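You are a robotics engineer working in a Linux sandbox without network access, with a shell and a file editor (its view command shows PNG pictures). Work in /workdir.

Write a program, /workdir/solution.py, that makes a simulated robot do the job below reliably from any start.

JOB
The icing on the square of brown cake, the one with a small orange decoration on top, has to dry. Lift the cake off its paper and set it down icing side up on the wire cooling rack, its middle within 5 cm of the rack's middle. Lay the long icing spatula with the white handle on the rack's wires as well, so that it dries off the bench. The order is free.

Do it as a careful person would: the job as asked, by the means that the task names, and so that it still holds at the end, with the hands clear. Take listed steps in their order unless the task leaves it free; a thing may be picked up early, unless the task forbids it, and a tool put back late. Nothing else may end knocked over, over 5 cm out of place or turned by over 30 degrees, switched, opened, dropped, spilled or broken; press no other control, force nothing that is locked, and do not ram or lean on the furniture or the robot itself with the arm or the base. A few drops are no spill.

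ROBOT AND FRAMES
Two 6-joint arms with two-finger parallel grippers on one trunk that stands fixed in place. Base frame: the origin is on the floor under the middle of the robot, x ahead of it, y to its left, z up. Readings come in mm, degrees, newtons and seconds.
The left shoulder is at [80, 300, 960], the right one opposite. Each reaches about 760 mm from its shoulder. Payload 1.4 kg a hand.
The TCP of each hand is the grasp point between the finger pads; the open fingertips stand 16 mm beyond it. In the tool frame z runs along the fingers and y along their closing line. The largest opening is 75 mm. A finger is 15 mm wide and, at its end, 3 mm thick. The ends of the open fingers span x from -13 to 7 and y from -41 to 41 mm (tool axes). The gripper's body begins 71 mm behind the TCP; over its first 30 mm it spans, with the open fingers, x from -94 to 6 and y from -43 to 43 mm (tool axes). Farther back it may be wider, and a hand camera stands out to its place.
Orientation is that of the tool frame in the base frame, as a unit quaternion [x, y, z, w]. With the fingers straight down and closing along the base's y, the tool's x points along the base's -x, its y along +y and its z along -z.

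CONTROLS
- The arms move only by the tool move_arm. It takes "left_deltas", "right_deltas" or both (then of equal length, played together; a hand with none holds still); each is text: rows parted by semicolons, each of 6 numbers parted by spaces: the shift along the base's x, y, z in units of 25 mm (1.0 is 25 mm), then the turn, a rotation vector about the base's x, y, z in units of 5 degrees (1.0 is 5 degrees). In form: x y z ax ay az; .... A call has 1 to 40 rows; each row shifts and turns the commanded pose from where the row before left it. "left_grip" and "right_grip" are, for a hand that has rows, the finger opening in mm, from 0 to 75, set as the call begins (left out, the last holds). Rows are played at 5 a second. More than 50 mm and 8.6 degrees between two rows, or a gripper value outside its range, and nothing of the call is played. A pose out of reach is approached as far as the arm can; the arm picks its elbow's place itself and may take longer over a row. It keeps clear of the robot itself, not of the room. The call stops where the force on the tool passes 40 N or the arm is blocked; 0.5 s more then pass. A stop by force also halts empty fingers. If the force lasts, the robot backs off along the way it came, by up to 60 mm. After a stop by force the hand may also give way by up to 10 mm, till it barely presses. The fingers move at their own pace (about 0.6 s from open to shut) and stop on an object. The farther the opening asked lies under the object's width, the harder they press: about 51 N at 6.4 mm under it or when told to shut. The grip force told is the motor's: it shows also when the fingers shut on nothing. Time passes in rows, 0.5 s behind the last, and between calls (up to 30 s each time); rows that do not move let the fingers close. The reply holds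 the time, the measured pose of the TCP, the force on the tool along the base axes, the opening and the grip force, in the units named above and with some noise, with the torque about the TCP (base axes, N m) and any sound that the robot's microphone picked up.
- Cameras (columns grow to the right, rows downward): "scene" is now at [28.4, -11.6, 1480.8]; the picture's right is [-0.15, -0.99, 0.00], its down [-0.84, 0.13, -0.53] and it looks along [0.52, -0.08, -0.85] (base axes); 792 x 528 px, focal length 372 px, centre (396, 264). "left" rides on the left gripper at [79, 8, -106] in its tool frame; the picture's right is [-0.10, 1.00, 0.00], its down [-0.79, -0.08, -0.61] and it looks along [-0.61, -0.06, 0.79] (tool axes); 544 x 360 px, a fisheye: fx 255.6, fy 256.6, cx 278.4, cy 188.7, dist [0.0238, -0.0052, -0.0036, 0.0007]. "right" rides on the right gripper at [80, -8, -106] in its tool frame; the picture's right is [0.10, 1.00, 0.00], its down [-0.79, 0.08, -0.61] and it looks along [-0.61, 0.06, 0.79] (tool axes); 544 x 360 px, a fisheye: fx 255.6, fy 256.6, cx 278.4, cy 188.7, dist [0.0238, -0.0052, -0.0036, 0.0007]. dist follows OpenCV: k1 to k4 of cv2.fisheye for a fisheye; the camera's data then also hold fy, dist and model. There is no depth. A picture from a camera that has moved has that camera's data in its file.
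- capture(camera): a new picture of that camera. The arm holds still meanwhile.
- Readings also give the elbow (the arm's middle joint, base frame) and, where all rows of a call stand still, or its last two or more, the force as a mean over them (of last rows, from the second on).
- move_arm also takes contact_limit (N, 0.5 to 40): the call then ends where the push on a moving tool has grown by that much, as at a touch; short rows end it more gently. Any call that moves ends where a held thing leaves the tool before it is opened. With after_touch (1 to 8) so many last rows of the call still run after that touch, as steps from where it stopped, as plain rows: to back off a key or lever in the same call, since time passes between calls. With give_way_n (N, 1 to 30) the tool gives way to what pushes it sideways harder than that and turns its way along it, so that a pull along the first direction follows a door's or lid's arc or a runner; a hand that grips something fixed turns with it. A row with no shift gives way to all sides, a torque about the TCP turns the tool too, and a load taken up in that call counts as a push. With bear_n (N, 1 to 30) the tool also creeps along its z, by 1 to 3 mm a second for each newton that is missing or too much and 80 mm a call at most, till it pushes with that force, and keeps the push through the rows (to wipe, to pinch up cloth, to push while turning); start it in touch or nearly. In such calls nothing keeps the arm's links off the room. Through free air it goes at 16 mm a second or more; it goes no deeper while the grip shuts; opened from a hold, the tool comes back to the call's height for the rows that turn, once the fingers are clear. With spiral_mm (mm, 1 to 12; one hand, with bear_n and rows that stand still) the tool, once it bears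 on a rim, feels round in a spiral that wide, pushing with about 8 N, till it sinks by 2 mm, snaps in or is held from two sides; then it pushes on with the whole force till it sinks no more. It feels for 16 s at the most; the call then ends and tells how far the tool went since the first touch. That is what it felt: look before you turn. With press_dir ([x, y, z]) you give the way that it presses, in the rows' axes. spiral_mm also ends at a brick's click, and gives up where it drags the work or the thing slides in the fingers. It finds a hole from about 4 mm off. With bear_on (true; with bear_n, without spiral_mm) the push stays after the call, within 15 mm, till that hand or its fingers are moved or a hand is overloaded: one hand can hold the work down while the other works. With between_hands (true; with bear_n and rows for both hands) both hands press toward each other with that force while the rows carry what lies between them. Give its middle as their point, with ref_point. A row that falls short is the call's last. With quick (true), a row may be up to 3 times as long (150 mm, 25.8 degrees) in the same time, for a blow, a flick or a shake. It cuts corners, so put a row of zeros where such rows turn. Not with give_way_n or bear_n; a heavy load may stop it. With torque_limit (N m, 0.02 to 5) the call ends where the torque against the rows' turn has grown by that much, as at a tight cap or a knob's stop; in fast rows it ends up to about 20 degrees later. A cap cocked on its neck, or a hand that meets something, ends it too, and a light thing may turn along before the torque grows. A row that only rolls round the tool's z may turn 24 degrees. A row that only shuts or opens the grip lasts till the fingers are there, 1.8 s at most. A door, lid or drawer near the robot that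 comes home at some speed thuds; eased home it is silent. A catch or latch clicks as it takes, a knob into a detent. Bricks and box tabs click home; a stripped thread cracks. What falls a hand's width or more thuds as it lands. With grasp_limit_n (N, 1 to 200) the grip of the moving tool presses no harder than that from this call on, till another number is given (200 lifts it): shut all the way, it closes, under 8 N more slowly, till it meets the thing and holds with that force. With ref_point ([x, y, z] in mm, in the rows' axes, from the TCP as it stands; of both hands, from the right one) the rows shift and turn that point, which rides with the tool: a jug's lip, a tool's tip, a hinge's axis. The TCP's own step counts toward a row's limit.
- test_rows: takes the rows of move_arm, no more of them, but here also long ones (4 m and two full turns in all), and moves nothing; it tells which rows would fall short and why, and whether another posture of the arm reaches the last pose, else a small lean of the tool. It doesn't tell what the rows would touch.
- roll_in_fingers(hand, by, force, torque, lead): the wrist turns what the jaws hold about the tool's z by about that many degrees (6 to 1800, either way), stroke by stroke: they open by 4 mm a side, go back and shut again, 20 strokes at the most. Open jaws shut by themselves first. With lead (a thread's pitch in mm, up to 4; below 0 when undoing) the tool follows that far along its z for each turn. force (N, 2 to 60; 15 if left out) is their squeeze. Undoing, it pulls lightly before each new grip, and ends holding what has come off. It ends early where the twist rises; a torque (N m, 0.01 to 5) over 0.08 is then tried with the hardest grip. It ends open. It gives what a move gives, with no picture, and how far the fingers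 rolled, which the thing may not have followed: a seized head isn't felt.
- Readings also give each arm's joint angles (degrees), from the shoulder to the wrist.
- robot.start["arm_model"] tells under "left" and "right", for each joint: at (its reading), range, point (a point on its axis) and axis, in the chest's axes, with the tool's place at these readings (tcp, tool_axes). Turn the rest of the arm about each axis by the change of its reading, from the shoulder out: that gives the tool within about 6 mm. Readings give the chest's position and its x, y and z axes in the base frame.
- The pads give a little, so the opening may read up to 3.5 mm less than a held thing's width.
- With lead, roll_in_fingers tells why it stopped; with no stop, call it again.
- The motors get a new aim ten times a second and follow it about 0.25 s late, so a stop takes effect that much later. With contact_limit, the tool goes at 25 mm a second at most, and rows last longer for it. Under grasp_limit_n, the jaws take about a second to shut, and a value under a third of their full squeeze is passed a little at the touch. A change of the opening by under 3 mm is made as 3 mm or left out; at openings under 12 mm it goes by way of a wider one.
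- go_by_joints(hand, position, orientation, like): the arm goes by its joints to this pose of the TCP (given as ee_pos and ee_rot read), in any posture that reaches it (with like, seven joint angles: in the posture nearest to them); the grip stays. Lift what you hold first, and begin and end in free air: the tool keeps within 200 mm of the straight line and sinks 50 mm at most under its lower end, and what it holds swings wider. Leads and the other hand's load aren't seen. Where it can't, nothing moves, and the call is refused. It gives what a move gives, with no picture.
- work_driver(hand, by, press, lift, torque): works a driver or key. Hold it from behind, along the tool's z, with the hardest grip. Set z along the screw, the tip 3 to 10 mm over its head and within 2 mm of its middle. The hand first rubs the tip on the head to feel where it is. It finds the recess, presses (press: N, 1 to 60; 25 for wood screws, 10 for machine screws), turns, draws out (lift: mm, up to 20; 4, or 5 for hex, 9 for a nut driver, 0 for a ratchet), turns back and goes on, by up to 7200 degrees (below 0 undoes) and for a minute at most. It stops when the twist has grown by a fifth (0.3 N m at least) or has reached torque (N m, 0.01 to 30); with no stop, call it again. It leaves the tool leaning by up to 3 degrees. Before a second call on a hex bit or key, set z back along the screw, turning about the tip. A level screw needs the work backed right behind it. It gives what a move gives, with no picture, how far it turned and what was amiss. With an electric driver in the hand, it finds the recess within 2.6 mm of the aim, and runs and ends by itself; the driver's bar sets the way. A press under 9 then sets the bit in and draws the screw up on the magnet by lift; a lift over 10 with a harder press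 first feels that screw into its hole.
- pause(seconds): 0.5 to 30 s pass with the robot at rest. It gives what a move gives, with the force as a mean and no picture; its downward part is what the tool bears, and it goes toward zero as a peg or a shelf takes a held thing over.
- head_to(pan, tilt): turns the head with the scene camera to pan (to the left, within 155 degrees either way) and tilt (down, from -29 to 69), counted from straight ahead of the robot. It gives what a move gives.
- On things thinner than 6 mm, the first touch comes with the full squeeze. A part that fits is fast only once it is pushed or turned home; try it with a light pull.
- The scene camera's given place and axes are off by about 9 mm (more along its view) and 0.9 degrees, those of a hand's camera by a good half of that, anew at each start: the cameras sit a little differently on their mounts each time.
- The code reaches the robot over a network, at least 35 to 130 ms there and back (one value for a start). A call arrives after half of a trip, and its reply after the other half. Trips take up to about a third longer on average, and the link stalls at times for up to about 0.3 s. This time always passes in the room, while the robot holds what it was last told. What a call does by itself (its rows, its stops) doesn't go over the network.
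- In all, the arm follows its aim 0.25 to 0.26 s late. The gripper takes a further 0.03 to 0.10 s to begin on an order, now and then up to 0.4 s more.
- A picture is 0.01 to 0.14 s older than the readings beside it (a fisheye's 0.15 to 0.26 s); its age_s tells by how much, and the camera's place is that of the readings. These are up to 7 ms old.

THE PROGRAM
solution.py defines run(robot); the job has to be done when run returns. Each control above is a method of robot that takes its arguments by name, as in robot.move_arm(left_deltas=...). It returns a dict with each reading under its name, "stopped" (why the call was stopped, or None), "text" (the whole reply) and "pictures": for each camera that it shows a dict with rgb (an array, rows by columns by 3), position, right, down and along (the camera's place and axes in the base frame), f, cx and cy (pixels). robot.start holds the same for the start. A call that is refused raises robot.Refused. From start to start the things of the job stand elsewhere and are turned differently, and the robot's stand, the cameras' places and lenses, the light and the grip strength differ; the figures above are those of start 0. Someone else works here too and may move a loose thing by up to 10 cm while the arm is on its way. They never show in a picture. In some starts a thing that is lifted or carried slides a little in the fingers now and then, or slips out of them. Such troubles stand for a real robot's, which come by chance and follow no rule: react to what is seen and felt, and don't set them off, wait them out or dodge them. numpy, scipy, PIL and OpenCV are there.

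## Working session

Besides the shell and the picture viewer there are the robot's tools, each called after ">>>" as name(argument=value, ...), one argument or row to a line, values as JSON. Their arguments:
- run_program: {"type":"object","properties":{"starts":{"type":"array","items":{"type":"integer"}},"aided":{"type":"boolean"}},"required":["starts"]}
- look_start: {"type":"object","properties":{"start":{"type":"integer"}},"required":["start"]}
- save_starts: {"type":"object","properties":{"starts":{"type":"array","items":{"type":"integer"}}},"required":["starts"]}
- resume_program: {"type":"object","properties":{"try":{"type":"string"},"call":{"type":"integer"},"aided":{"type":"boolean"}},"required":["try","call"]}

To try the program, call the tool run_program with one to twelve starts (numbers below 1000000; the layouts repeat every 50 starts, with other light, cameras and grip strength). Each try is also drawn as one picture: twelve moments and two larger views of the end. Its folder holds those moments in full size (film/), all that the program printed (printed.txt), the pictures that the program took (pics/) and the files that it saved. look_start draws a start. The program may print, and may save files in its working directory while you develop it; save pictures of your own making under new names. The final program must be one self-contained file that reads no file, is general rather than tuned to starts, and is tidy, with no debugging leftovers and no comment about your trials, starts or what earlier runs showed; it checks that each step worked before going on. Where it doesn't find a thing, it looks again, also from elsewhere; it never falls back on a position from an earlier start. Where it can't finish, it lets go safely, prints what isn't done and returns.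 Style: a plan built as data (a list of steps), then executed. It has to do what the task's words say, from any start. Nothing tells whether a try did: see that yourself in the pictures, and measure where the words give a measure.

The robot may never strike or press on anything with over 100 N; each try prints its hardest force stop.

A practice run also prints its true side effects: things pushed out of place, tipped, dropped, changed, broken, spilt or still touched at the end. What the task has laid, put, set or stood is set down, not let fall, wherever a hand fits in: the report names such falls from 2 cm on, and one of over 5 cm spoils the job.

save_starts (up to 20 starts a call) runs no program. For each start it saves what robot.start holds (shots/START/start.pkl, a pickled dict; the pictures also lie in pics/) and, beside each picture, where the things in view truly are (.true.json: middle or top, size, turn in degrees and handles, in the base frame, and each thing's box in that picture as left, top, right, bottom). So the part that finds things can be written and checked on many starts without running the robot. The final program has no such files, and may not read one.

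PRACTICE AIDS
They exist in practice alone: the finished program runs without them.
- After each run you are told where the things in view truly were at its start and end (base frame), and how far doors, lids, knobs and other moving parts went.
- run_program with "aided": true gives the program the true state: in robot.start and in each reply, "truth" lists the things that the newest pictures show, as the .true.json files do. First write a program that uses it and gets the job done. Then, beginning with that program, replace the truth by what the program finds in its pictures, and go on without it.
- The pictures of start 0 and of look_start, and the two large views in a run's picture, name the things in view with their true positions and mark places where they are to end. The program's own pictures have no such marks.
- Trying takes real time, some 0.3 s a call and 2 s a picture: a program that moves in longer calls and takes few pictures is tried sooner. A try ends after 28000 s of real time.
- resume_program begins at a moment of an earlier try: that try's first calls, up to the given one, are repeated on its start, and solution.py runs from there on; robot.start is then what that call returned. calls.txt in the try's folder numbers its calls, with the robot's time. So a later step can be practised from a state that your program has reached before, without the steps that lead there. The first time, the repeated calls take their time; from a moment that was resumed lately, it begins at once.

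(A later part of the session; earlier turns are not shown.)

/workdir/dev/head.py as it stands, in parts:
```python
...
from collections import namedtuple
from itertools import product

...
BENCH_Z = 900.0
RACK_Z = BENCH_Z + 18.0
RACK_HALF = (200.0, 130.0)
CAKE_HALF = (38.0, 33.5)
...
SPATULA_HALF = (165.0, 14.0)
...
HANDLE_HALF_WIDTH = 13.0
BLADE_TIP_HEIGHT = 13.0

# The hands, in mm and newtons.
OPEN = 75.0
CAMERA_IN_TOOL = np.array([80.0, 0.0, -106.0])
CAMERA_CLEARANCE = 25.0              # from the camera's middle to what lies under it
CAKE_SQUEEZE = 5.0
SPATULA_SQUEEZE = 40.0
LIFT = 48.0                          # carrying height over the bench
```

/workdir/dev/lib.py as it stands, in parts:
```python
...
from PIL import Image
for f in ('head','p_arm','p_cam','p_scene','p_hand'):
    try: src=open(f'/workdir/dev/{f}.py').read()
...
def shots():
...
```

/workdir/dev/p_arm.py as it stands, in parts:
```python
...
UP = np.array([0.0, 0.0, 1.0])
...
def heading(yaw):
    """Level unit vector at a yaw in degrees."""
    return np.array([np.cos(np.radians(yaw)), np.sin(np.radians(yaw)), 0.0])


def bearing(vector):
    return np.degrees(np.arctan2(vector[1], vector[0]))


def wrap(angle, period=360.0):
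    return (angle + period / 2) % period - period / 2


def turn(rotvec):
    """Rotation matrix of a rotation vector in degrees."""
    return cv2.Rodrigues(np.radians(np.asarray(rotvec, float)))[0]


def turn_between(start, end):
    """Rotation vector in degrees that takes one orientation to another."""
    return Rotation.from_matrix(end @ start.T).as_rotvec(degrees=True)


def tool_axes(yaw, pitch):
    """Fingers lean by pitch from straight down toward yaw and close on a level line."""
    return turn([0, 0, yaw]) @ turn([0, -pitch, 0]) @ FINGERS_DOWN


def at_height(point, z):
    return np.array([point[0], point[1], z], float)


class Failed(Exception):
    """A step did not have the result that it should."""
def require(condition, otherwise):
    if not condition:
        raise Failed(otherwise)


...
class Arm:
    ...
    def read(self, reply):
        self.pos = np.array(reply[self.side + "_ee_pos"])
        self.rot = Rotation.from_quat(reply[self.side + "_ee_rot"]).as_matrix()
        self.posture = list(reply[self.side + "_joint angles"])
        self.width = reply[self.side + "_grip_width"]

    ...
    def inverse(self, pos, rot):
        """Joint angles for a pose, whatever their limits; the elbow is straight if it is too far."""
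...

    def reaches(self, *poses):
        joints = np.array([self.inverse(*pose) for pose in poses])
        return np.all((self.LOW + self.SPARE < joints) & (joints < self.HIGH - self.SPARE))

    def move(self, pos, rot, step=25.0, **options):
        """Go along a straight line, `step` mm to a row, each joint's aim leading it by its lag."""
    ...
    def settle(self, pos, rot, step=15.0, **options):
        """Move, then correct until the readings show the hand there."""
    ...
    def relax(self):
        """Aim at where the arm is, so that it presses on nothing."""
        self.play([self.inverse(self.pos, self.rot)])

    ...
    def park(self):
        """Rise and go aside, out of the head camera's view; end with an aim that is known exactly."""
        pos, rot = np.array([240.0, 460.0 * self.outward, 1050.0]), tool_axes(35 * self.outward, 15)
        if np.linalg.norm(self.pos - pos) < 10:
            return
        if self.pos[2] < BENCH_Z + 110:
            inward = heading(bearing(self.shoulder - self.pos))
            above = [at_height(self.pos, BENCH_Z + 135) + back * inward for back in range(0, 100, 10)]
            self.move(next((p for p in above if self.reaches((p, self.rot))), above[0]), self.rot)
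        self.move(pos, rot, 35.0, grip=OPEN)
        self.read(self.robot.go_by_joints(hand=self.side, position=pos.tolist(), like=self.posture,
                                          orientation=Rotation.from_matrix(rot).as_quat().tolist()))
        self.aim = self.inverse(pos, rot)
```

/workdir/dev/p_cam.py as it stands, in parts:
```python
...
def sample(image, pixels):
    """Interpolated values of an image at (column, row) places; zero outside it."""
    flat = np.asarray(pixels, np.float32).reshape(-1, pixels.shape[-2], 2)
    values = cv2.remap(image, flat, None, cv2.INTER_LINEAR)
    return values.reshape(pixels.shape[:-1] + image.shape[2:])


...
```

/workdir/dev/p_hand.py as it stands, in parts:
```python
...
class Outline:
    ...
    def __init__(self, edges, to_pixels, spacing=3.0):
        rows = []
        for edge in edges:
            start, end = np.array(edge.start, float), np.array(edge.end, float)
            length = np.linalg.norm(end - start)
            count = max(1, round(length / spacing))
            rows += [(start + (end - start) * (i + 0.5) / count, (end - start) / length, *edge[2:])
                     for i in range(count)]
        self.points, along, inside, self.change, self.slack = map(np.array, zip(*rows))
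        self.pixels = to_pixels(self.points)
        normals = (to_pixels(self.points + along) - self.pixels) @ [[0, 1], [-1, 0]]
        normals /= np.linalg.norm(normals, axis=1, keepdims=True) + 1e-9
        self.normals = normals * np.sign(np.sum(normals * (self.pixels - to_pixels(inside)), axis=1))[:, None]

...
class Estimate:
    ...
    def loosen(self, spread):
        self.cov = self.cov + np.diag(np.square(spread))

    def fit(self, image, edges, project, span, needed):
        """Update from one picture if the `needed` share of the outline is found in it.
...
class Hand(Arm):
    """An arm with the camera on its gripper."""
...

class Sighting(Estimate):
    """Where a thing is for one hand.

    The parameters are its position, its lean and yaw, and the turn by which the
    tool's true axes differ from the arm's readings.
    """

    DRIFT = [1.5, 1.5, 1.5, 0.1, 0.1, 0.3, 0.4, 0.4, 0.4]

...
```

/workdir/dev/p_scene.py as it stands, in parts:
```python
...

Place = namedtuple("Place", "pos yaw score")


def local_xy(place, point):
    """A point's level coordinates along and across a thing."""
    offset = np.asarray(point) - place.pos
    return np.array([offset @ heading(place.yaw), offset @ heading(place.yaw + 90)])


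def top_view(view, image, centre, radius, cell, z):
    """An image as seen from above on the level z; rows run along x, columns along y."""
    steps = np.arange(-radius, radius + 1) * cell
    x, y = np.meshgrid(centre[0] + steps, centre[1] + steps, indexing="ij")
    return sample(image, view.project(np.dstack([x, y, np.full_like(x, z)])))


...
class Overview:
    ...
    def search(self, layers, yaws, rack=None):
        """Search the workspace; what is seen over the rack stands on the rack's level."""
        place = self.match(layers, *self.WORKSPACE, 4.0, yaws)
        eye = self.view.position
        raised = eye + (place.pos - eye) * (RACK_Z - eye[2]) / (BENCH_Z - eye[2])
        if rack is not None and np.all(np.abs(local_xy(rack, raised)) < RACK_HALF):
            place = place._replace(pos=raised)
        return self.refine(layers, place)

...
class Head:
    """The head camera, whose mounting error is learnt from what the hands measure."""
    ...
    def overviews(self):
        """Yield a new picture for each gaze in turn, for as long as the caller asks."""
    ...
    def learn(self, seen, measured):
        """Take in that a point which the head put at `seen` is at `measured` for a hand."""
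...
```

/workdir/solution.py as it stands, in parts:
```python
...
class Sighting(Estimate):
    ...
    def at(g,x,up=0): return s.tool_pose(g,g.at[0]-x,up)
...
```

```bash
cd /workdir && python3 - <<'E'
s=open('dev/p_hand.py').read()
s=s[:s.index('class Sighting(Estimate):')]
s+='''# A grip in a thing's own frame: the fingers point toward yaw and stop `back` mm short of `at`.
Grip = namedtuple("Grip", "at yaw pitch back")


class Sighting(Estimate):
    """Where a thing is for one hand.

    The parameters are its position, its lean and yaw, and the turn by which the
    tool's true axes differ from the arm's readings.
    """

    DRIFT = np.array([1.5, 1.5, 1.5, 0.1, 0.1, 0.3, 0.4, 0.4, 0.4])

    def __init__(self, hand, edges, place):
        super().__init__([*place.pos, 0, 0, place.yaw, 0, 0, 0], [20, 20, 10, 0.3, 0.3, 3, 2, 3, 2])
        self.hand, self.edges, self.level = hand, edges, place.pos[2]

    @staticmethod
    def axes(params):
        return turn([0, 0, params[5]]) @ turn([params[3], params[4], 0])

    @property
    def place(self):
        return Place(at_height(self.mean, self.level), self.mean[5])

    def moved_to(self, place):
        moved = copy(self)
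        moved.mean = np.r_[place.pos + (self.mean[2] - self.level) * UP, 0, 0, place.yaw, self.mean[6:]]
        moved.level = place.pos[2]
        return moved

    def look(self, span):
        """Take a picture and fit the thing within `span` pixels of where it is expected."""
        hand, view = self.hand, self.hand.view()

        def project(params, points):
            return view.project((points @ self.axes(params).T + params[:3] - hand.pos) @ hand.rot @ turn(params[6:]))

        def edges(params):
            eye = hand.pos + hand.rot @ turn(params[6:]) @ view.position
            return self.edges((eye - params[:3]) @ self.axes(params))

        self.loosen(self.DRIFT)
        return self.fit(view.rgb, edges, project, span, 0.6)

    def tool_pose(self, grip, back=0.0, up=0.0):
        """The readings at which the hand truly has this grip, or stands off from it."""
        axes = self.axes(self.mean)
        pos = self.mean[:3] + axes @ (grip.at - (grip.back + back) * heading(grip.yaw)) + up * UP
        return pos, axes @ tool_axes(grip.yaw, grip.pitch) @ turn(self.mean[6:]).T

    def reaches(self, grip, back=0.0, up=0.0):
        return self.hand.reaches(*self.tool_pose(grip, back, up))

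    def shortfall(self, grip):
        """How much nearer the thing would have to be for this grip."""
        return next((back for back in range(100) if self.reaches(grip, back)), np.inf)
'''
open('dev/p_hand.py','w').write(s)
s=open('dev/p_arm.py').read()
s=s.replace('''    def reaches(self, *poses):
        joints = np.array([self.inverse(*pose) for pose in poses])
''','''    def reaches(self, pos, rot):
        joints = self.inverse(pos, rot)
''').replace("self.reaches((p, self.rot))","self.reaches(p, self.rot)")
open('dev/p_arm.py','w').write(s)
s=open('dev/p_scene.py').read()
s=s.replace('namedtuple("Place", "pos yaw score")','namedtuple("Place", "pos yaw score", defaults=[1.0])')
s=s.replace('''def top_view(''','''def outside(place, half, point):
    """How far a point lies outside a thing's rectangle; below zero if it is inside."""
    return np.max(np.abs(local_xy(place, point)) - half)


def apart(a, b):
    return np.hypot(a[0] - b[0], a[1] - b[1])


def top_view(''',1)
s=s.replace("if rack is not None and np.all(np.abs(local_xy(rack, raised)) < RACK_HALF):","if rack and outside(rack, RACK_HALF, raised) < 0:")
open('dev/p_scene.py','w').write(s)
s=open('dev/head.py').read()
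s=s.replace("from itertools","from copy import copy\nfrom itertools").replace("CAMERA_CLEARANCE = 25.0","CAMERA_CLEARANCE = 21.0")
s=s.replace("LIFT = 48.0                          # carrying height over the bench\n","""HOVER = 27.0                         # carrying height over the rack
MOST_DRAW = 30.0                     # how far the cake may be drawn into reach, with its paper


""")
s=s.replace("BLADE_TIP_HEIGHT = 13.0\n","BLADE_TIP_HEIGHT = 13.0\nSPATULA_HEIGHT = 32.0\n")
open('dev/head.py','w').write(s)
E
cat > dev/p_task.py <<'E'


# --------------------------------------------------------------- the steps

Way = namedtuple("Way", "cost sighting grip route")       # route: the places that a thing passes, to its last


class Job:
    """The robot's parts, and where the head last saw the things (None: not found)."""

    SCORES = {"rack": (0.35, 0.45), "cake": (0.72, 0.8), "spatula": (0.64, 0.75)}      # enough, and sure

    def __init__(self, robot):
        self.head = Head(robot)
        self.hands = [Hand(robot, "left"), Hand(robot, "right")]
        self.places = dict.fromkeys(self.SCORES)
        self.paper_drawn = 0.0

    def find(self, *names):
        """Look for these things, from one gaze after another until each is seen clearly."""
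        found = {}
        for overview in self.head.overviews():
            for name in names:
                rack = found.get("rack", self.places["rack"])
                place = overview.rack() if name == "rack" else getattr(overview, name)(rack)
                if place.score > (found[name].score if name in found else self.SCORES[name][0]):
                    found[name] = place
            names = [name for name in names if name not in found or found[name].score < self.SCORES[name][1]]
            if not names:
                break
        self.places.update(found)
        return found

    def survey(self):
        """Clear the view and look for everything afresh."""
        self.places = dict.fromkeys(self.SCORES)
        for hand in self.hands:
            hand.park()
        self.find("rack", "cake", "spatula")

    def floor(self, point):
        """The height of what lies under a point or close beside it."""
        rack, spatula = self.places["rack"], self.places["spatula"]
        if spatula and outside(spatula, SPATULA_HALF, point) < 25:
            return spatula.pos[2] + SPATULA_HEIGHT
        return RACK_Z if outside(rack, RACK_HALF, point) < 20 else BENCH_Z

    def cake_is_placed(self):
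        rack, cake = self.places["rack"], self.places["cake"]
        return bool(rack and cake and apart(rack.pos, cake.pos) < 42)

    def spatula_is_placed(self):
        rack, cake, spatula = (self.places[name] for name in ("rack", "cake", "spatula"))
        if not (rack and spatula) or (cake and outside(spatula, SPATULA_HALF, cake.pos) < CAKE_HALF[0]):
            return False
        ends = [spatula.pos + sign * SPATULA_HALF[0] * heading(spatula.yaw) for sign in (1, -1)]
        return all(outside(rack, RACK_HALF, end) < -5 for end in ends)


class Transfer:
    """The steps that moving the cake and moving the spatula have in common.

    A subclass gives NAME, edges, VIEWS (back, up, pixels to search) and ways().
    """

    def __init__(self, job):
        self.job = job
        self.hand = self.sighting = self.grip = self.route = None
        self.held_width = None

    def pose(self, back=0.0, up=0.0):
        return self.sighting.tool_pose(self.grip, back, up)

    def stand_off(self, back, up=0.0):
        """The pose that stops `back` mm short, in place of the grip's own distance."""
        return self.pose(back - self.grip.back, up)

    def look(self, span):
        require(self.sighting.look(span), f"the hand's camera does not show the {self.NAME} where it was")

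    def choose(self, ways):
        way = min(ways, key=lambda way: way.cost, default=None)
        require(way, f"no hand can bring the {self.NAME} onto the rack")
        self.hand, self.sighting, self.grip, self.route = way.sighting.hand, way.sighting, way.grip, way.route

    def choose_hand(self):
        for name in ("rack", self.NAME):
            require(self.job.places[name], f"the {name} is not to be seen")
        sightings = [Sighting(hand, self.edges, self.job.places[self.NAME]) for hand in self.job.hands]
        self.choose(way for sighting, yaw in product(sightings, (0, 180)) for way in self.ways(sighting, yaw, 50))

    def measure(self):
        """Find the thing with the hand's camera, and bring the head's view into line with that."""
        for count, (back, up, span) in enumerate(self.VIEWS):
            self.hand.settle(*self.stand_off(back, up), step=15 if count else 30)
            self.look(span)
            if count == 0 and self.job.find(self.NAME):
                self.job.head.learn(self.job.places[self.NAME].pos, self.sighting.place.pos)
                self.job.find("rack", "cake")

    def choose_way(self):
        self.choose(self.ways(self.sighting, self.grip.yaw, 0))

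    def close(self, opening, squeeze, widths):
        self.hand.grip(opening, squeeze)
        require(widths[0] < self.hand.width < widths[1], f"the fingers have not closed on the {self.NAME}")
        self.held_width = self.hand.width

    def holds(self):
        return self.held_width is not None and self.hand.width > self.held_width - 6

    def go_holding(self, back, up, step):
        self.hand.settle(*self.pose(back, up), step=step)
        require(self.holds(), f"the {self.NAME} has slipped out of the fingers")

    def lift(self):
        height = RACK_Z + HOVER - self.sighting.level
        self.go_holding(0.0 if self.sighting.reaches(self.grip, 0.0, height) else 0.4 * height, height, 5)

    def carry(self):
        for place in self.route:
            self.sighting = self.sighting.moved_to(place)
            self.go_holding(0.0, HOVER, 14)

    def is_borne(self):
        return False

    def set_down(self):
        """Lower in small steps until the thing is seen to be borne or the hand stays behind."""
        heights = []
        for up in range(15, -45, -3):
            pos, rot = self.pose(0.0, up)
            self.hand.move(pos, rot, 4)
            heights.append(self.hand.pos[2])
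            stalled = len(heights) > 2 and heights[-3] - heights[-1] < 2.5 and heights[-1] - pos[2] > 7
            if stalled or heights[-1] - pos[2] > 14 or self.is_borne():
                self.hand.relax()
                self.held_width = None
                return
        raise Failed(f"nothing bears the {self.NAME}")

    def let_go(self):
        """Open the fingers and draw them back along their own line."""
        self.hand.grip(max(self.OPENING, min(self.hand.width, OPEN)))
        self.hand.move(self.hand.pos - 50 * self.hand.rot[:, 2] + 10 * UP, self.hand.rot, 6)

    def give_up(self):
        """Set down what is still held where it is, and get the hand clear."""
        if self.holds():
            pos, rot = self.pose()
            here = self.sighting.place._replace(yaw=self.sighting.place.yaw + turn_between(rot, self.hand.rot)[2])
            self.sighting = self.sighting.moved_to(here)
            shift = self.hand.pos - self.pose()[0]
            self.sighting = self.sighting.moved_to(here._replace(pos=at_height(here.pos + shift, RACK_Z)))
            self.set_down()
        if self.hand and self.hand.pos[2] < BENCH_Z + 110:
            self.let_go()


class CakeTransfer(Transfer):
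    """The cake barely fits between the fingers, and it may stand at the end of the arm's reach.

    A flatter hand reaches farther, but has to grip higher to keep its camera off the bench.
    """

    NAME, OPENING, edges = "cake", OPEN, staticmethod(cake_edges)
    VIEWS = [(165, 70, 60), (100, 35, 16)]
    GRIPS = [(55, 10), (57, 14), (59, 18), (45, 6), (35, 4)]         # pitch and back, the best first
    DRAWING_PITCH, SHALLOWEST = 59, 45

    face = lowest = None

    def grip_at(self, place, yaw, pitch, back):
        """The lowest grip at this pitch for which the camera passes over all that is in its way."""
        behind, _, over = tool_axes(0, pitch) @ CAMERA_IN_TOOL
        floor = max(self.job.floor(place.pos + (behind - off) * heading(place.yaw + yaw)) for off in (0, 35, 70))
        height = max(24.0, max(floor - place.pos[2], 0) + CAMERA_CLEARANCE - over)
        return Grip(height * UP, yaw, pitch, back)

    def target(self, sighting, grip):
        """The rack's middle, or the nearest place to it from which the other hand can go on."""
        rack, hand = self.job.places["rack"], sighting.hand
        other = next(other for other in self.job.hands if other is not hand)
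        for along, across in sorted(product(range(-140, 141, 8), range(-72, 73, 8)), key=np.linalg.norm):
            pos = rack.pos + along * heading(rack.yaw) + across * heading(rack.yaw + 90)
            for twist in (0, 15, -15, 30, -30, 45, -45):
                place = Place(pos, bearing(pos - hand.shoulder) + twist - grip.yaw)
                if (sighting.moved_to(place).reaches(grip, 0.0, HOVER)
                        and self.grip_at(place, *grip[1:]).at[2] <= grip.at[2]
                        and all(self.job.floor(pos + 40 * heading(yaw)) <= RACK_Z for yaw in range(0, 360, 45))
                        and (apart(pos, rack.pos) < 25 or Sighting(other, self.edges, place).reaches(grip, -20))):
                    return place
        return None

    def ways(self, sighting, yaw, doubt):
        for rank, (pitch, back) in enumerate(self.GRIPS):
            grip = self.grip_at(sighting.place, yaw, pitch, back)
            draw = sighting.shortfall(grip)
            if (grip.at[2] < 36 and draw <= max(MOST_DRAW - self.job.paper_drawn, 0) + doubt
                    and all(sighting.reaches(grip._replace(back=0), off + draw, up) for off, up, _ in self.VIEWS)):
                target = self.target(sighting, grip)
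                if target:
                    cost = apart(target.pos, self.job.places["rack"].pos) + 0.02 * draw ** 2 + 6 * rank
                    yield Way(cost, sighting, grip, [target])

    def line_up(self):
        """Centre the open fingers just before the cake's near face."""
        trim = 0.0
        for _ in range(8):
            across = heading(self.sighting.place.yaw + 90)
            pos, rot = self.stand_off(CAKE_HALF[0] + 25, 2.0)
            self.hand.settle(pos + trim * across, rot, 8)
            trim += 0.4 * (pos - self.hand.pos) @ across
            self.look(12)
            error = self.stand_off(CAKE_HALF[0] + 25, 2.0)[0] - self.hand.pos
            if abs(error @ across) < 1.3 and abs(error[2]) < 4:
                return
        raise Failed("the fingers do not line up with the cake")

    def reach_round(self):
        """Slide the fingers along the cake's sides, checking first that their tips have passed it."""
        start = self.sighting.place.pos
        for back in (self.SHALLOWEST, self.grip.back):
            if back == self.grip.back or apart(self.hand.pos, start) > back + 10:
                self.hand.settle(*self.stand_off(back), step=3)
                self.look(12)
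                require(apart(self.sighting.place.pos, start) < 6, "a finger pushes the cake")

    def draw_near(self):
        """If the grip is out of reach, take the cake by its near end and draw it closer."""
        grip, draw = self.grip, self.sighting.shortfall(self.grip)
        if draw <= 2:
            self.grip = grip._replace(back=grip.back + draw)
            self.line_up()
            return
        drawing = self.grip_at(self.sighting.place, grip.yaw, self.DRAWING_PITCH if draw > 15 else grip.pitch, 22)
        self.grip = drawing._replace(back=drawing.back + self.sighting.shortfall(drawing))
        require(self.grip.back < self.SHALLOWEST, "the cake is out of reach")
        self.line_up()
        self.reach_round()
        self.hand.grip(52, CAKE_SQUEEZE)
        start, place = self.hand.pos, self.sighting.place
        self.job.paper_drawn += draw
        self.hand.move(*self.pose(draw + 2, 2.0), 3)
        self.hand.grip(OPEN)
        drawn = at_height(self.hand.pos - start, 0)
        self.sighting = self.sighting.moved_to(place._replace(pos=place.pos + drawn))
        self.sighting.loosen([3, 2, 0, 0, 0, 3, 0, 0, 0])
        self.look(20)
        self.grip = grip._replace(back=grip.back + self.sighting.shortfall(grip))
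        require(self.grip.back < grip.back + 8, "the cake has not come along")

    def take(self):
        self.close(42, CAKE_SQUEEZE, (49, 68))
        self.face = self.near_face(2, 22, 22)

    def near_face(self, low, high, half):
        """The hand's picture of the plane in which the cake's near face was gripped, in half millimetres."""
        z, y = np.mgrid[low:high:0.5, -half:half:0.5]
        points = np.dstack([np.full_like(z, self.grip.back - CAKE_HALF[0]), y, z]) - self.grip.at
        view = self.hand.view()
        return sample(view.rgb[..., 0].copy(), view.project(points @ tool_axes(0, self.grip.pitch)))

    def is_borne(self):
        """Whether the cake has been pushed up in the fingers since it hung lowest."""
        score = cv2.matchTemplate(self.near_face(-18, 32, 28), self.face, cv2.TM_CCOEFF_NORMED).max(axis=1)
        if score.max() < 0.4:
            return False
        height = score.argmax() / 2
        self.lowest = height if self.lowest is None else min(self.lowest, height)
        return height - self.lowest >= 1.5

    def check_rack(self):
        """Follow the rack if it has been moved meanwhile."""
        before = self.job.places["rack"]
        if self.job.find("rack") and apart(self.job.places["rack"].pos, before.pos) > 12:
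            self.route = [self.target(self.sighting, self.grip)]
            require(self.route[0], "the rack is out of reach")
            self.carry()
        self.is_borne()


class SpatulaTransfer(Transfer):
    """The spatula is held at the front of its handle, and laid lengthwise beside the cake."""

    NAME, OPENING, edges = "spatula", 45.0, staticmethod(spatula_edges)
    VIEWS = [(20, 115, 60), (0, 45, 16)]
    GRIP_POINT = np.array([-54.0, 0.0, 23.0])
    CAKE_ROOM = np.hypot(*CAKE_HALF)

    def targets(self):
        """Yield (cost, place, outward direction) for the free strips between cake and rim."""
        rack, cake = self.job.places["rack"], self.job.places["cake"]
        for side, yaw, along in product((90, -90), (0, 180), (0, 15, -15)):
            outward = heading(rack.yaw + side)
            taken = self.CAKE_ROOM + ((cake.pos - rack.pos) @ outward if self.job.cake_is_placed() else 0)
            room = RACK_HALF[1] - taken
            if room > 55:
                pos = rack.pos + (taken + room / 2) * outward + along * heading(rack.yaw)
                yield 3 * max(80 - room, 0) + abs(along), Place(pos, rack.yaw + yaw), outward

    def is_free(self, sighting, grip, route):
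        """Whether the arm can follow a route, with the spatula beside the cake or over it."""
        cake, places = self.job.places["cake"], [sighting.place, *route]
        for start, end in zip(places, places[1:]):
            held = [place.pos + grip.at[0] * heading(place.yaw) for place in (start, end)]
            for part in np.linspace(0.1, 1, 10):
                yaw = start.yaw + part * wrap(end.yaw - start.yaw)
                place = Place(held[0] + part * (held[1] - held[0]) - grip.at[0] * heading(yaw), yaw)
                if not sighting.moved_to(place).reaches(grip, 0.0, HOVER):
                    return False
                if cake and place.pos[2] < cake.pos[2] + 60 and start.yaw != end.yaw:
                    if outside(place, (SPATULA_HALF[0] + 30, SPATULA_HALF[1]), cake.pos) < self.CAKE_ROOM + 35:
                        return False
        return True

    def ways(self, sighting, yaw, doubt):
        start = sighting.place
        for pitch in (35, 45, 25):
            grip = Grip(self.GRIP_POINT, yaw, pitch, 0.0)
            if not all(sighting.reaches(grip, back, up) for back, up, _ in [*self.VIEWS, (0, 0, 0)]):
                continue
            for cost, target, outward in self.targets():
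                cost += 0.3 * abs(wrap(target.yaw - start.yaw)) + abs(pitch - 35) + 0.3 * yaw
                cost += 0.1 * apart(start.pos, target.pos) + 0.1 * apart(start.pos, sighting.hand.shoulder)
                cost += 0 if sighting.moved_to(target).reaches(grip, -doubt / 2, HOVER) else 30
                routes = [(0.1 * off, [target._replace(pos=target.pos + off * outward)]) for off in (30, 70, 120)]
                routes.append((200, [place._replace(pos=at_height(place.pos, RACK_Z + 70)) for place in (start, target)]))
                for detour, route in routes:
                    if self.is_free(sighting, grip, [*route, target]):
                        yield Way(cost + detour, sighting, grip, [*route, target])
                        break

    def take(self):
        self.hand.settle(*self.pose(0.0, 25), step=10)
        self.look(12)
        self.hand.settle(*self.pose(), step=4, grip=55)
        self.close(0, SPATULA_SQUEEZE, (17, 33))


# ---------------------------------------------------------------- the plan

Task = namedtuple("Task", "goal is_done transfer steps")

PLAN = [
    Task("the cake stands icing side up on the middle of the rack", Job.cake_is_placed, CakeTransfer,
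         ["choose_hand", "measure", "choose_way", "draw_near", "reach_round", "take", "lift", "carry",
          "check_rack", "set_down", "let_go"]),
    Task("the spatula lies on the rack's wires", Job.spatula_is_placed, SpatulaTransfer,
         ["choose_hand", "measure", "choose_way", "take", "lift", "carry", "set_down", "let_go"]),
]
ATTEMPTS = 5


def perform(robot, action):
    """Run one step; tell why, if it fails."""
    try:
        action()
    except (Failed, robot.Refused) as trouble:
        print(f"{action.__name__}: {trouble}")
        return False
    return True


def run(robot):
    job = Job(robot)
    attempts = {task.goal: ATTEMPTS for task in PLAN}
    while True:
        perform(robot, job.survey)
        task = next((task for task in PLAN if attempts[task.goal] and not task.is_done(job)), None)
        if task is None:
            break
        attempts[task.goal] -= 1
        transfer = task.transfer(job)
        if not all(perform(robot, getattr(transfer, step)) for step in task.steps):
            perform(robot, transfer.give_up)
    for task in PLAN:
        print("done:" if task.is_done(job) else "NOT done:", task.goal)
E
cat > dev/x_dbg.py <<'E'


# ---- development logging
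np.set_printoptions(precision=1, suppress=True, linewidth=200)
_f = open('dbg.txt', 'w')
def _log(*a): print(*a, file=_f, flush=True)
def _pl(p): return p and f"{p.pos} {p.yaw:.0f} s{p.score:.2f}"
_T = {}
def _wrap(cls, name, after):
    f = getattr(cls, name)
    def g(self, *a, **k):
        r = f(self, *a, **k); after(self, r, *a); return r
    g.__name__ = name; setattr(cls, name, g)
_wrap(Overview, 'rack', lambda s, r, *a: _log('   rack', _pl(r)))
_wrap(Overview, 'cake', lambda s, r, *a: _log('   cake', _pl(r)))
_wrap(Overview, 'spatula', lambda s, r, *a: _log('   spat', _pl(r)))
_wrap(Head, 'learn', lambda s, r, *a: _log('   learn', a[0], a[1], s.mount))
_wrap(Sighting, 'look', lambda s, r, *a: _log('   look', _N[0], f'{s.share:.2f}', s.mean, 'rel', (s.hand.pos - s.mean[:3]) @ s.axes(s.mean)))
_wrap(Arm, 'move', lambda s, r, *a: _log('      mv', _N[0], s.side[0], a[0], 'err', s.pos - a[0], turn_between(a[1], s.rot), 'el', s.posture[3], 'w', s.width))
_wrap(Arm, 'grip', lambda s, r, *a: _log('   grip', a, s.width))
_wrap(Transfer, 'choose', lambda s, r, *a: _log('   way', s.hand.side, s.grip, [_pl(p) for p in s.route]))
_mt = cv2.matchTemplate
def _mt2(a, b, m):
    r = _mt(a, b, m)
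    if m == cv2.TM_CCOEFF_NORMED: _log('   face', r.max(axis=1).argmax() / 2 - 20, f'{r.max():.2f}')
    return r
cv2.matchTemplate = _mt2
_perform = perform
def perform(robot, action):
    _log(action.__name__.upper(), 'call', _N[0], {k: v for k, v in _T.items()} or '')
    _T.clear()
    ok = _perform(robot, action)
    if not ok: _log('FAILED')
    return ok
_N = [0]
class _R:
    def __init__(s, r): s.r = r
    def __getattr__(s, n):
        f = getattr(s.r, n)
        if n in ('start', 'Refused'): return f
        def g(**k):
            _N[0] += 1
            r = f(**k)
            for t in r.get('truth') or []:
                if 'centre' in t and t['name'] in ('pumpkin cake', 'icing spatula'): _T[t['name'][-4:]] = t['centre']
            if r.get('stopped'): _log('   STOP', r['stopped'])
            for l in r['text'].split('\n'):
                if 'sound' in l.lower() or 'heard' in l.lower(): _log('   SOUND', l)
            return r
        return g
_run = run
def run(robot): _run(_R(robot))
E
cat > dev/build.sh <<'E'
cd /workdir; cat dev/head.py dev/p_arm.py dev/p_cam.py dev/p_scene.py dev/p_hand.py dev/p_task.py $@ > solution.py; python3 -m py_compile solution.py; wc -l solution.py
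E
sed -i "s/'p_scene','p_hand')/'p_scene','p_hand','p_task')/" dev/lib.py
sh dev/build.sh dev/x_dbg.py
cat > dev/t19.py <<'E'
exec(open('dev/lib.py').read())
class R: pass
np.set_printoptions(precision=0)
for s,d,T in shots():
    if any(k not in T for k in('cooling rack','pumpkin cake','icing spatula')): continue
    r=R(); r.start=d; j=Job(r)
    P=lambda k,z,y=None: Place(at_height(T[k]['centre'],z),T[k].get('yaw',y))
    j.places=dict(rack=P('cooling rack',918),cake=P('pumpkin cake',900,10.5),spatula=P('icing spatula',900))
    t=time.time(); c=CakeTransfer(j); c.choose_hand(); c.choose_way()
    o=f"{s} {c.hand.side[0]} p{c.grip.pitch} h{c.grip.at[2]:.0f} draw {c.sighting.shortfall(c.grip)} miss {apart(c.route[0].pos,j.places['rack'].pos):.0f}"
    j.places['cake']=c.route[0]
    if not j.cake_is_placed():
        c=CakeTransfer(j); c.choose_hand(); c.choose_way(); j.places['cake']=c.route[0]; o+=f" then {c.hand.side[0]} p{c.grip.pitch} draw {c.sighting.shortfall(c.grip)}"
    o+=f' {time.time()-t:.1f}s'; t=time.time()
    try:
        c=SpatulaTransfer(j); c.choose_hand(); c.choose_way()
        print(o,'|',c.hand.side[0],c.grip[1:3],f"{j.places['spatula'].yaw:.0f}->{wrap(c.route[-1].yaw):.0f}",*[p.pos for p in c.route],f'{time.time()-t:.1f}s')
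    except Failed as e: print(o,e)
E
python3 dev/t19.py
```

```text
1061 solution.py
0 l p57 h30 draw 14 miss 4 0.3s | r (0, 35) -10->-44 [ 461. -114.  918.] [482. -92. 918.] 0.2s
1 l p57 h30 draw 14 miss 4 0.5s | r (0, 35) -2->12 [ 630. -230.  918.] [ 624. -200.  918.] 0.2s
2 l p57 h30 draw 14 miss 4 0.3s | r (0, 45) -39->9 [627. -28. 918.] [622.   2. 918.] 0.4s
3 l p57 h30 draw 14 miss 4 0.3s | r (0, 35) -31->-2 [ 562. -102.  918.] [563. -72. 918.] 0.2s
4 l p57 h30 draw 14 miss 4 0.3s | r (0, 45) -42->9 [595. -87. 918.] [590. -57. 918.] 0.1s
5 l p55 h26 draw 0 miss 4 1.0s | r (0, 35) 22->0 [614. -77. 918.] [614. -47. 918.] 0.3s
6 l p59 h35 draw 3 miss 4 0.8s no hand can bring the spatula onto the rack
7 l p55 h26 draw 0 miss 4 1.0s no hand can bring the spatula onto the rack
8 l p57 h30 draw 18 miss 4 0.3s no hand can bring the spatula onto the rack
9 l p57 h30 draw 14 miss 4 0.3s | r (0, 45) 6->0 [580. -90. 918.] [580. -60. 918.] 0.1s
10 l p57 h30 draw 14 miss 4 0.5s | r (0, 45) 2->15 [ 681. -128.  918.] [673. -99. 918.] 0.4s
11 l p57 h30 draw 14 miss 4 0.3s | r (0, 45) -31->12 [ 605. -143.  918.] [ 599. -113.  918.] 0.1s
12 l p57 h30 draw 14 miss 4 0.4s no hand can bring the spatula onto the rack
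13 l p57 h30 draw 19 miss 4 0.3s | r (0, 35) 5->2 [ 532. -220.  918.] [ 531. -190.  918.] 0.3s
14 l p57 h30 draw 14 miss 4 1.5s no hand can bring the spatula onto the rack
15 l p59 h35 draw 19 miss 65 then l p59 draw 0 4.3s | r (0, 35) -3->-15 [ 632. -283.  918.] [ 640. -254.  918.] 0.3s
16 l p55 h26 draw 0 miss 4 0.3s no hand can bring the spatula onto the rack
18 l p57 h30 draw 14 miss 4 0.3s | r (0, 45) 2->-30 [ 562. -104.  918.] [577. -78. 918.] 0.4s
19 l p57 h30 draw 14 miss 4 0.3s | r (0, 35) -10->5 [ 637. -131.  918.] [ 635. -101.  918.] 0.2s
20 l p57 h30 draw 14 miss 4 0.3s | r (0, 45) -43->19 [681. -59. 918.] [671. -30. 918.] 0.1s
21 l p57 h30 draw 14 miss 4 0.3s no hand can bring the spatula onto the rack
22 l p57 h30 draw 14 miss 4 0.3s no hand can bring the spatula onto the rack
23 l p57 h30 draw 14 miss 4 0.3s | r (0, 35) 16->0 [527. -90. 918.] [527. -60. 918.] 0.3s
24 l p57 h30 draw 14 miss 4 0.3s | r (0, 45) -2->80 [ 657. -295.  988.] [473. -35. 988.] [473. -35. 918.] 0.2s
25 l p57 h30 draw 19 miss 4 0.4s | r (0, 45) -2->-47 [ 525. -165.  918.] [ 547. -145.  918.] 0.3s
26 l p55 h26 draw 0 miss 4 0.2s | r (0, 35) -23->-27 [487. -50. 918.] [501. -23. 918.] 0.4s
27 l p57 h30 draw 14 miss 4 0.3s no hand can bring the spatula onto the rack
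28 l p57 h30 draw 14 miss 4 0.3s no hand can bring the spatula onto the rack
30 l p55 h26 draw 0 miss 4 0.3s no hand can bring the spatula onto the rack
31 l p57 h30 draw 18 miss 4 0.3s no hand can bring the spatula onto the rack
32 l p55 h26 draw 0 miss 4 0.2s | r (0, 35) -26->16 [535. -20. 918.] [527.   9. 918.] 0.3s
33 l p57 h30 draw 14 miss 4 0.3s | r (0, 35) -15->-2 [ 568. -208.  918.] [ 569. -178.  918.] 0.2s
34 l p59 h35 draw 4 miss 37 1.5s | r (0, 35) 3->9 [ 683. -209.  918.] [ 678. -179.  918.] 0.2s
```

```bash
cd /workdir && cat > dev/t20.py <<'E'
exec(open('dev/lib.py').read())
class R: pass
np.set_printoptions(precision=0)
for s,d,T in shots():
    if any(k not in T for k in('cooling rack','pumpkin cake','icing spatula')): continue
    r=R(); r.start=d; j=Job(r)
    P=lambda k,z,y=None: Place(at_height(T[k]['centre'],z),T[k].get('yaw',y))
    rack=P('cooling rack',918); sp=P('icing spatula',900)
    j.places=dict(rack=rack,cake=rack,spatula=sp)
    c=SpatulaTransfer(j); S=Sighting(j.hands[1],spatula_edges,sp)
    o=f'{s} rack {rack.pos[:2]} {wrap(rack.yaw,180):.0f} sp {sp.yaw:.0f}'
    for p in (35,45,52):
        g=Grip(c.GRIP_POINT,0,p,0)
        o+=f' | p{p} short {S.shortfall(g)}'
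        for rolls in ((0,),(12,-12)):
            best=(-999,0)
            for cost,t,out in c.targets():
              for roll in rolls:
                m=S.moved_to(t); m.mean[3]=roll; pos,rot=m.tool_pose(g,0,HOVER); u=heading(bearing(pos-S.hand.shoulder))
                ok=[k for k in range(-80,61,4) if S.hand.reaches(pos+k*u,rot)]
                if ok: best=max(best,(max(ok),round(wrap(t.yaw))))
            o+=f' {best}'
    if abs(wrap(rack.yaw,180))>35 or s in (7,14,21): print(o)
E
python3 dev/t20.py
```

```text
0 rack [545. -27.] -44 sp -10 | p35 short 0 (4, -44) (60, -44) | p45 short 0 (16, -44) (60, -44) | p52 short 0 (24, -44) (60, -44)
6 rack [666. -46.] -62 sp -1 | p35 short 0 (-999, 0) (-56, -62) | p45 short 0 (-999, 0) (-76, -62) | p52 short 0 (-999, 0) (-999, 0)
7 rack [621.  52.] 19 sp -38 | p35 short 25 (-4, 19) (4, 19) | p45 short 0 (44, 19) (48, 19) | p52 short 0 (60, 19) (60, 19)
8 rack [621.  49.] -70 sp -20 | p35 short 0 (-999, 0) (-32, 110) | p45 short 0 (-999, 0) (-28, 110) | p52 short 0 (-999, 0) (-28, 110)
12 rack [601. -95.] -61 sp 3 | p35 short 1 (-999, 0) (36, -61) | p45 short 0 (-999, 0) (28, -61) | p52 short 0 (-999, 0) (12, -61)
14 rack [687. 109.] 11 sp 17 | p35 short 0 (-999, 0) (-64, 11) | p45 short 0 (-36, 11) (-20, 11) | p52 short 0 (-8, 11) (8, 11)
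16 rack [578.  15.] -90 sp -7 | p35 short 0 (20, 90) (60, 90) | p45 short 0 (44, 90) (60, 90) | p52 short 0 (60, 90) (60, 90)
21 rack [617.  84.] -17 sp -42 | p35 short 58 (-32, -17) (16, -17) | p45 short 0 (0, -17) (44, -17) | p52 short 0 (20, -17) (60, -17)
22 rack [596. -16.] 87 sp 3 | p35 short 0 (20, 87) (60, 87) | p45 short 0 (44, 87) (60, 87) | p52 short 0 (60, 87) (60, 87)
24 rack [562. -51.] 80 sp -2 | p35 short 0 (60, 80) (60, 80) | p45 short 0 (60, 80) (60, 80) | p52 short 0 (60, 80) (60, 80)
25 rack [613. -83.] -47 sp -2 | p35 short 0 (-4, -47) (60, -47) | p45 short 0 (16, -47) (60, -47) | p52 short 0 (28, -47) (60, -47)
27 rack [619. -11.] -86 sp -100 | p35 short inf (-32, 94) (32, 94) | p45 short inf (-8, 94) (48, 94) | p52 short inf (0, 94) (56, 94)
28 rack [610. -16.] -48 sp -14 | p35 short 0 (-68, -48) (20, -48) | p45 short 0 (-64, -48) (24, -48) | p52 short 0 (-60, -48) (28, -48)
30 rack [561.  11.] -85 sp -11 | p35 short 0 (24, 95) (60, 95) | p45 short 0 (44, 95) (60, 95) | p52 short 0 (56, 95) (60, 95)
31 rack [667.  81.] 66 sp -8 | p35 short 0 (-52, 66) (-20, 66) | p45 short 0 (-8, 66) (20, 66) | p52 short 0 (20, 66) (44, 66)
```

```bash
cd /workdir && python3 - <<'E'
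s=open('dev/p_scene.py').read()
a=s.index('def local_xy'); b=s.index('def apart')
s=s[:a]+'''def outside(place, half, points):
    """How far points lie outside a thing's rectangle; below zero if they are inside."""
    excess = np.abs((points - place.pos) @ turn(place.yaw * UP))[..., :2] - half
    return np.linalg.norm(np.maximum(excess, 0), axis=-1) + np.minimum(excess.max(axis=-1), 0)


def along(place, distances):
    """Points on a thing's long axis."""
    return place.pos + np.multiply.outer(distances, heading(place.yaw))


'''+s[b:]
open('dev/p_scene.py','w').write(s)
s=open('dev/p_hand.py').read()
s=s.replace('''    def shortfall(self, grip):
        """How much nearer the thing would have to be for this grip."""
        return next((back for back in range(100) if self.reaches(grip, back)), np.inf)
''','''    def shortfall(self, grip, back=0.0, up=0.0):
        """How much farther back the hand has to stay to be within the arm's reach."""
        return next((more for more in range(120) if self.reaches(grip, back + more, up)), np.inf)
''').replace("self.points, along, inside,","self.points, tangents, inside,").replace("self.points + along)","self.points + tangents)")
open('dev/p_hand.py','w').write(s)

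s=open('dev/p_task.py').read()
s=s.replace('''        if not (rack and spatula) or (cake and outside(spatula, SPATULA_HALF, cake.pos) < CAKE_HALF[0]):
            return False
        ends = [spatula.pos + sign * SPATULA_HALF[0] * heading(spatula.yaw) for sign in (1, -1)]
        return all(outside(rack, RACK_HALF, end) < -5 for end in ends)
''','''        return bool(rack and spatula and np.all(spatula_margins(spatula, rack, cake) > (0, 10, -110, 0, -np.inf)))


def spatula_margins(spatula, rack, cake):
    """How far its butt, heel and tip lie within the rack's rim, and it and the fingers on it from the cake."""
    within = -outside(rack, RACK_HALF, along(spatula, [-SPATULA_HALF[0], 0.0, SPATULA_HALF[0]]))
    if cake is None:
        return np.r_[within, np.inf, np.inf]
    line = np.r_[SPATULA_GRIP[0], np.linspace(-SPATULA_HALF[0], SPATULA_HALF[0], 23)]
    away = outside(cake, CAKE_HALF, along(spatula, line))
    return np.r_[within, away.min() - SPATULA_HALF[1], away[0] - FINGER_ROOM]
''')
s=s.replace('''        """The pose that stops `back` mm short, in place of the grip's own distance."""
        return self.pose(back - self.grip.back, up)
''','''        """The pose `back` mm short of the grip's point, or as near to that as the arm reaches."""
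        back -= self.grip.back
        more = self.sighting.shortfall(self.grip, back, up)
        return self.pose(back + (more if np.isfinite(more) else 0.0), up)
''')
s=s.replace('''    def go_holding(self, back, up, step):
        self.hand.settle(*self.pose(back, up), step=step)
''','''    def go_holding(self, up, step):
        self.hand.settle(*self.stand_off(self.grip.back, up), step=step)
''').replace('''        height = RACK_Z + HOVER - self.sighting.level
        self.go_holding(0.0 if self.sighting.reaches(self.grip, 0.0, height) else 0.4 * height, height, 5)
''','''        self.go_holding(RACK_Z + HOVER - self.sighting.level, 5)
''').replace("self.go_holding(0.0, HOVER, 14)","self.go_holding(HOVER, 14)")
s=s.replace('''        for along, across in sorted(product(range(-140, 141, 8), range(-72, 73, 8)), key=np.linalg.norm):
            pos = rack.pos + along * heading(rack.yaw) + across * heading(rack.yaw + 90)
''','''        for offset in sorted(product(range(-144, 145, 8), range(-72, 73, 8), [0]), key=np.linalg.norm):
            pos = rack.pos + turn(rack.yaw * UP) @ offset
''')
s=s.replace('''            if (grip.at[2] < 36 and draw <= max(MOST_DRAW - self.job.paper_drawn, 0) + doubt
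                    and all(sighting.reaches(grip._replace(back=0), off + draw, up) for off, up, _ in self.VIEWS)):
''','''            if grip.at[2] < 36 and draw <= self.job.draw_left + doubt and self.can_view(sighting, grip):
''').replace("self.paper_drawn = 0.0","self.draw_left = MOST_DRAW").replace("self.job.paper_drawn += draw","self.job.draw_left = max(self.job.draw_left - draw, 0)")
s=s.replace('''    def choose(self, ways):''','''    def can_view(self, sighting, grip):
        return all(np.isfinite(sighting.shortfall(grip, back - grip.back, up)) for back, up, _ in self.VIEWS)

    def choose(self, ways):''')
a=s.index('    GRIP_POINT = '); b=s.index('    def take(self):\n        self.hand.settle(*self.pose(0.0, 25)')
s=s[:a]+'''    LEAST_MARGINS = np.array([15, 25, -85, 15, 10])
    GOOD_MARGINS = np.array([30, 38, 20, 28, 22])

    def targets(self, start):
        """Places on the rack with their costs, the best first; the blade's tip may stand out."""
        rack, cake = self.job.places["rack"], self.job.places["cake"]
        targets = []
        for yaw, aside, ahead in product(rack.yaw + np.arange(0, 360, 6), (78, 90, 104, 125), range(-30, 91, 15)):
            for outward in (heading(yaw + 90), heading(yaw - 90)):
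                place = Place(rack.pos + aside * outward + ahead * heading(yaw), yaw)
                margins = spatula_margins(place, rack, cake)
                if np.all(margins > self.LEAST_MARGINS):
                    lack = np.maximum(self.GOOD_MARGINS - margins, 0)
                    cost = lack @ (3, 3, 2, 5, 3) + 0.3 * abs(wrap(yaw - start.yaw)) + 0.05 * apart(start.pos, place.pos)
                    targets.append((cost, place, outward))
        return sorted(targets, key=lambda target: target[0])

    def is_free(self, sighting, grip, route):
        """Whether the arm can follow a route, with the spatula well beside the cake or over it."""
        rack, cake = self.job.places["rack"], self.job.places["cake"]
        for start, end in zip([sighting.place, *route], route):
            for part in np.linspace(1, 0.1, 10):
                held = (1 - part) * along(start, grip.at[0]) + part * along(end, grip.at[0])
                yaw = start.yaw + part * wrap(end.yaw - start.yaw)
                place = Place(at_height(held - grip.at[0] * heading(yaw), end.pos[2]), yaw)
                if not sighting.moved_to(place).reaches(grip, 0.0, HOVER):
                    return False
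                if end.pos[2] <= RACK_Z and spatula_margins(place, rack, cake)[3:].min() < min(35, 100 * part):
                    return False
        return True

    def ways(self, sighting, yaw, doubt):
        start, least = sighting.place, np.inf
        grips = [Grip(SPATULA_GRIP, yaw, pitch, 0.0) for pitch in (35, 44, 52, 20)]
        grips = [grip for grip in grips if sighting.shortfall(grip, 0.0, 45.0) <= doubt and self.can_view(sighting, grip)]
        for (cost, target, outward), grip in product(self.targets(start) if grips else [], grips):
            cost += 0.5 * abs(grip.pitch - 35) + 0.3 * yaw
            if cost >= least or not sighting.moved_to(target).reaches(grip, 0.0, HOVER):
                continue
            routes = [(0.1 * off, [target._replace(pos=target.pos + off * outward)]) for off in (30, 70, 120)]
            routes.append((150, [place._replace(pos=at_height(place.pos, RACK_Z + 70)) for place in (start, target)]))
            for detour, route in routes:
                if cost + detour < least and self.is_free(sighting, grip, route):
                    least = cost + detour
                    yield Way(least, sighting, grip, [*route, target])

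'''+s[b:]
open('dev/p_task.py','w').write(s)
s=open('dev/head.py').read()
s=s.replace("SPATULA_SQUEEZE = 40.0\n","SPATULA_SQUEEZE = 40.0\nSPATULA_GRIP = np.array([-54.0, 0.0, 23.0])\nFINGER_ROOM = 35.0                   # that a finger takes up beside the handle's middle\n")
open('dev/head.py','w').write(s)
s=open('dev/t19.py').read()
s=s.replace("*[p.pos for p in c.route]","c.route[-1].pos[:2],c.route[-2].pos-c.route[-1].pos,spatula_margins(c.route[-1],j.places['rack'],j.places['cake'])")
open('dev/t19.py','w').write(s)
E
python3 dev/t19.py
```

```text
0 l p57 h30 draw 14 miss 0 0.3s | r (0, 35) -10->-44 [482. -92.] [-21. -22.   0.] [35. 40. 35. 36. 20.] 0.8s
1 l p57 h30 draw 14 miss 0 0.5s | r (0, 35) -2->6 [ 629. -200.] [  3. -30.   0.] [41. 39. 22. 26. 24.] 0.9s
2 l p57 h30 draw 14 miss 0 0.3s | r (0, 44) -39->3 [628.   2.] [  2. -30.   0.] [41. 39. 22. 30. 30.] 0.8s
3 l p57 h30 draw 14 miss 0 0.3s | r (0, 35) -31->-8 [568. -73.] [ -4. -30.   0.] [41. 39. 22. 32. 30.] 0.9s
4 l p57 h30 draw 14 miss 0 0.3s | r (0, 35) -42->3 [596. -57.] [  2. -30.   0.] [41. 39. 22. 28. 29.] 0.9s
5 l p55 h26 draw 0 miss 0 1.0s | r (0, 35) 22->0 [614. -47.] [  0. -30.   0.] [35. 40. 35. 30. 36.] 0.8s
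6 l p59 h35 draw 3 miss 0 0.8s no hand can bring the spatula onto the rack
7 l p55 h26 draw 0 miss 0 1.0s | r (0, 52) -38->13 [656. -32.] [  7. -29.   0.] [41. 39. 22. 27. 27.] 0.9s
8 l p57 h30 draw 18 miss 0 0.3s | r (0, 52) -20->-4 [704. -61.] [ -2. -30.   0.] [ 19.  68. -61.  46.  26.] 1.1s
9 l p57 h30 draw 14 miss 0 0.3s | r (0, 44) 6->0 [595. -60.] [  0. -30.   0.] [40. 40. 20. 29. 29.] 0.8s
10 l p57 h30 draw 14 miss 0 0.6s | r (0, 44) 2->9 [679. -99.] [  5. -30.   0.] [41. 39. 22. 27. 27.] 0.8s
11 l p57 h30 draw 14 miss 0 0.3s | r (0, 44) -31->6 [ 604. -113.] [  3. -30.   0.] [41. 39. 22. 27. 26.] 0.8s
12 l p57 h30 draw 14 miss 0 0.4s | r (0, 52) 3->-49 [ 532. -135.] [-23. -20.   0.] [16. 51. 37. 23. 19.] 0.9s
13 l p57 h30 draw 19 miss 0 0.3s | r (0, 35) 5->-4 [ 537. -191.] [ -2. -30.   0.] [41. 39. 22. 27. 27.] 0.8s
14 l p57 h30 draw 14 miss 0 1.7s | r (0, 52) 17->17 [685.  14.] [  9. -29.   0.] [15. 37. 55. 27. 53.] 0.9s
15 l p59 h35 draw 19 miss 66 then l p59 draw 0 4.2s | r (0, 35) -3->-15 [ 640. -254.] [ -8. -29.   0.] [35. 40. 35. 46. 26.] 0.8s
16 l p55 h26 draw 0 miss 0 0.3s | r (0, 52) -7->-36 [ 598. -111.] [-18. -24.   0.] [ 16.  74. -33.  38.  25.] 1.3s
18 l p57 h30 draw 14 miss 0 0.3s | r (0, 44) 2->-30 [577. -78.] [-15. -26.   0.] [35. 40. 35. 41. 23.] 0.8s
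19 l p57 h30 draw 14 miss 0 0.3s | r (0, 35) -10->-1 [ 640. -101.] [ -1. -30.   0.] [41. 39. 22. 29. 29.] 0.8s
20 l p57 h30 draw 14 miss 0 0.3s | r (0, 52) -43->13 [691. -24.] [  7. -29.   0.] [41. 39. 22. 27. 28.] 0.8s
21 l p57 h30 draw 14 miss 0 0.3s | r (0, 52) -42->-17 [605.  -6.] [ -9. -29.   0.] [40. 40. 20. 40. 24.] 0.9s
22 l p57 h30 draw 14 miss 0 0.3s | r (0, 52) 3->-39 [ 609. -143.] [-19. -23.   0.] [ 16.  74. -33.  37.  26.] 1.3s
23 l p57 h30 draw 14 miss 0 0.3s | r (0, 35) 16->0 [527. -60.] [  0. -30.   0.] [35. 40. 35. 28. 36.] 0.8s
24 l p57 h30 draw 14 miss 0 0.3s | r (0, 52) -2->56 [645. -89.] [ 25. -17.   0.] [ 26.  42. -25.  37.  18.] 1.3s
25 l p57 h30 draw 19 miss 0 0.4s | r (0, 44) -2->-47 [ 547. -144.] [-22. -20.   0.] [35. 40. 35. 35. 20.] 0.8s
26 l p55 h26 draw 0 miss 0 0.3s | r (0, 35) -23->-27 [501. -23.] [-14. -27.   0.] [35. 40. 35. 42. 24.] 0.8s
27 l p57 h30 draw 14 miss 0 0.3s no hand can bring the spatula onto the rack
28 l p57 h30 draw 14 miss 0 0.3s | r (0, 44) -14->-36 [552. -70.] [-18. -24.   0.] [16. 51. 37. 27. 18.] 0.8s
30 l p55 h26 draw 0 miss 0 0.3s | r (0, 44) -11->-31 [ 592. -112.] [-15. -26.   0.] [ 16.  74. -33.  42.  22.] 1.2s
31 l p57 h30 draw 18 miss 0 0.3s | r (0, 52) -8->6 [676.  -9.] [  3. -30.   0.] [ 32.  85. -58.  30.  36.] 1.1s
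32 l p55 h26 draw 0 miss 0 0.3s | r (0, 35) -26->10 [532.  10.] [  5. -30.   0.] [41. 39. 22. 27. 28.] 0.8s
33 l p57 h30 draw 14 miss 0 0.3s | r (0, 35) -15->-8 [ 574. -179.] [ -4. -30.   0.] [41. 39. 22. 28. 29.] 0.8s
34 l p59 h35 draw 4 miss 40 1.4s | r (0, 35) 3->9 [ 680. -191.] [  5. -30.   0.] [35. 40. 35. 61. 54.] 0.8s
```

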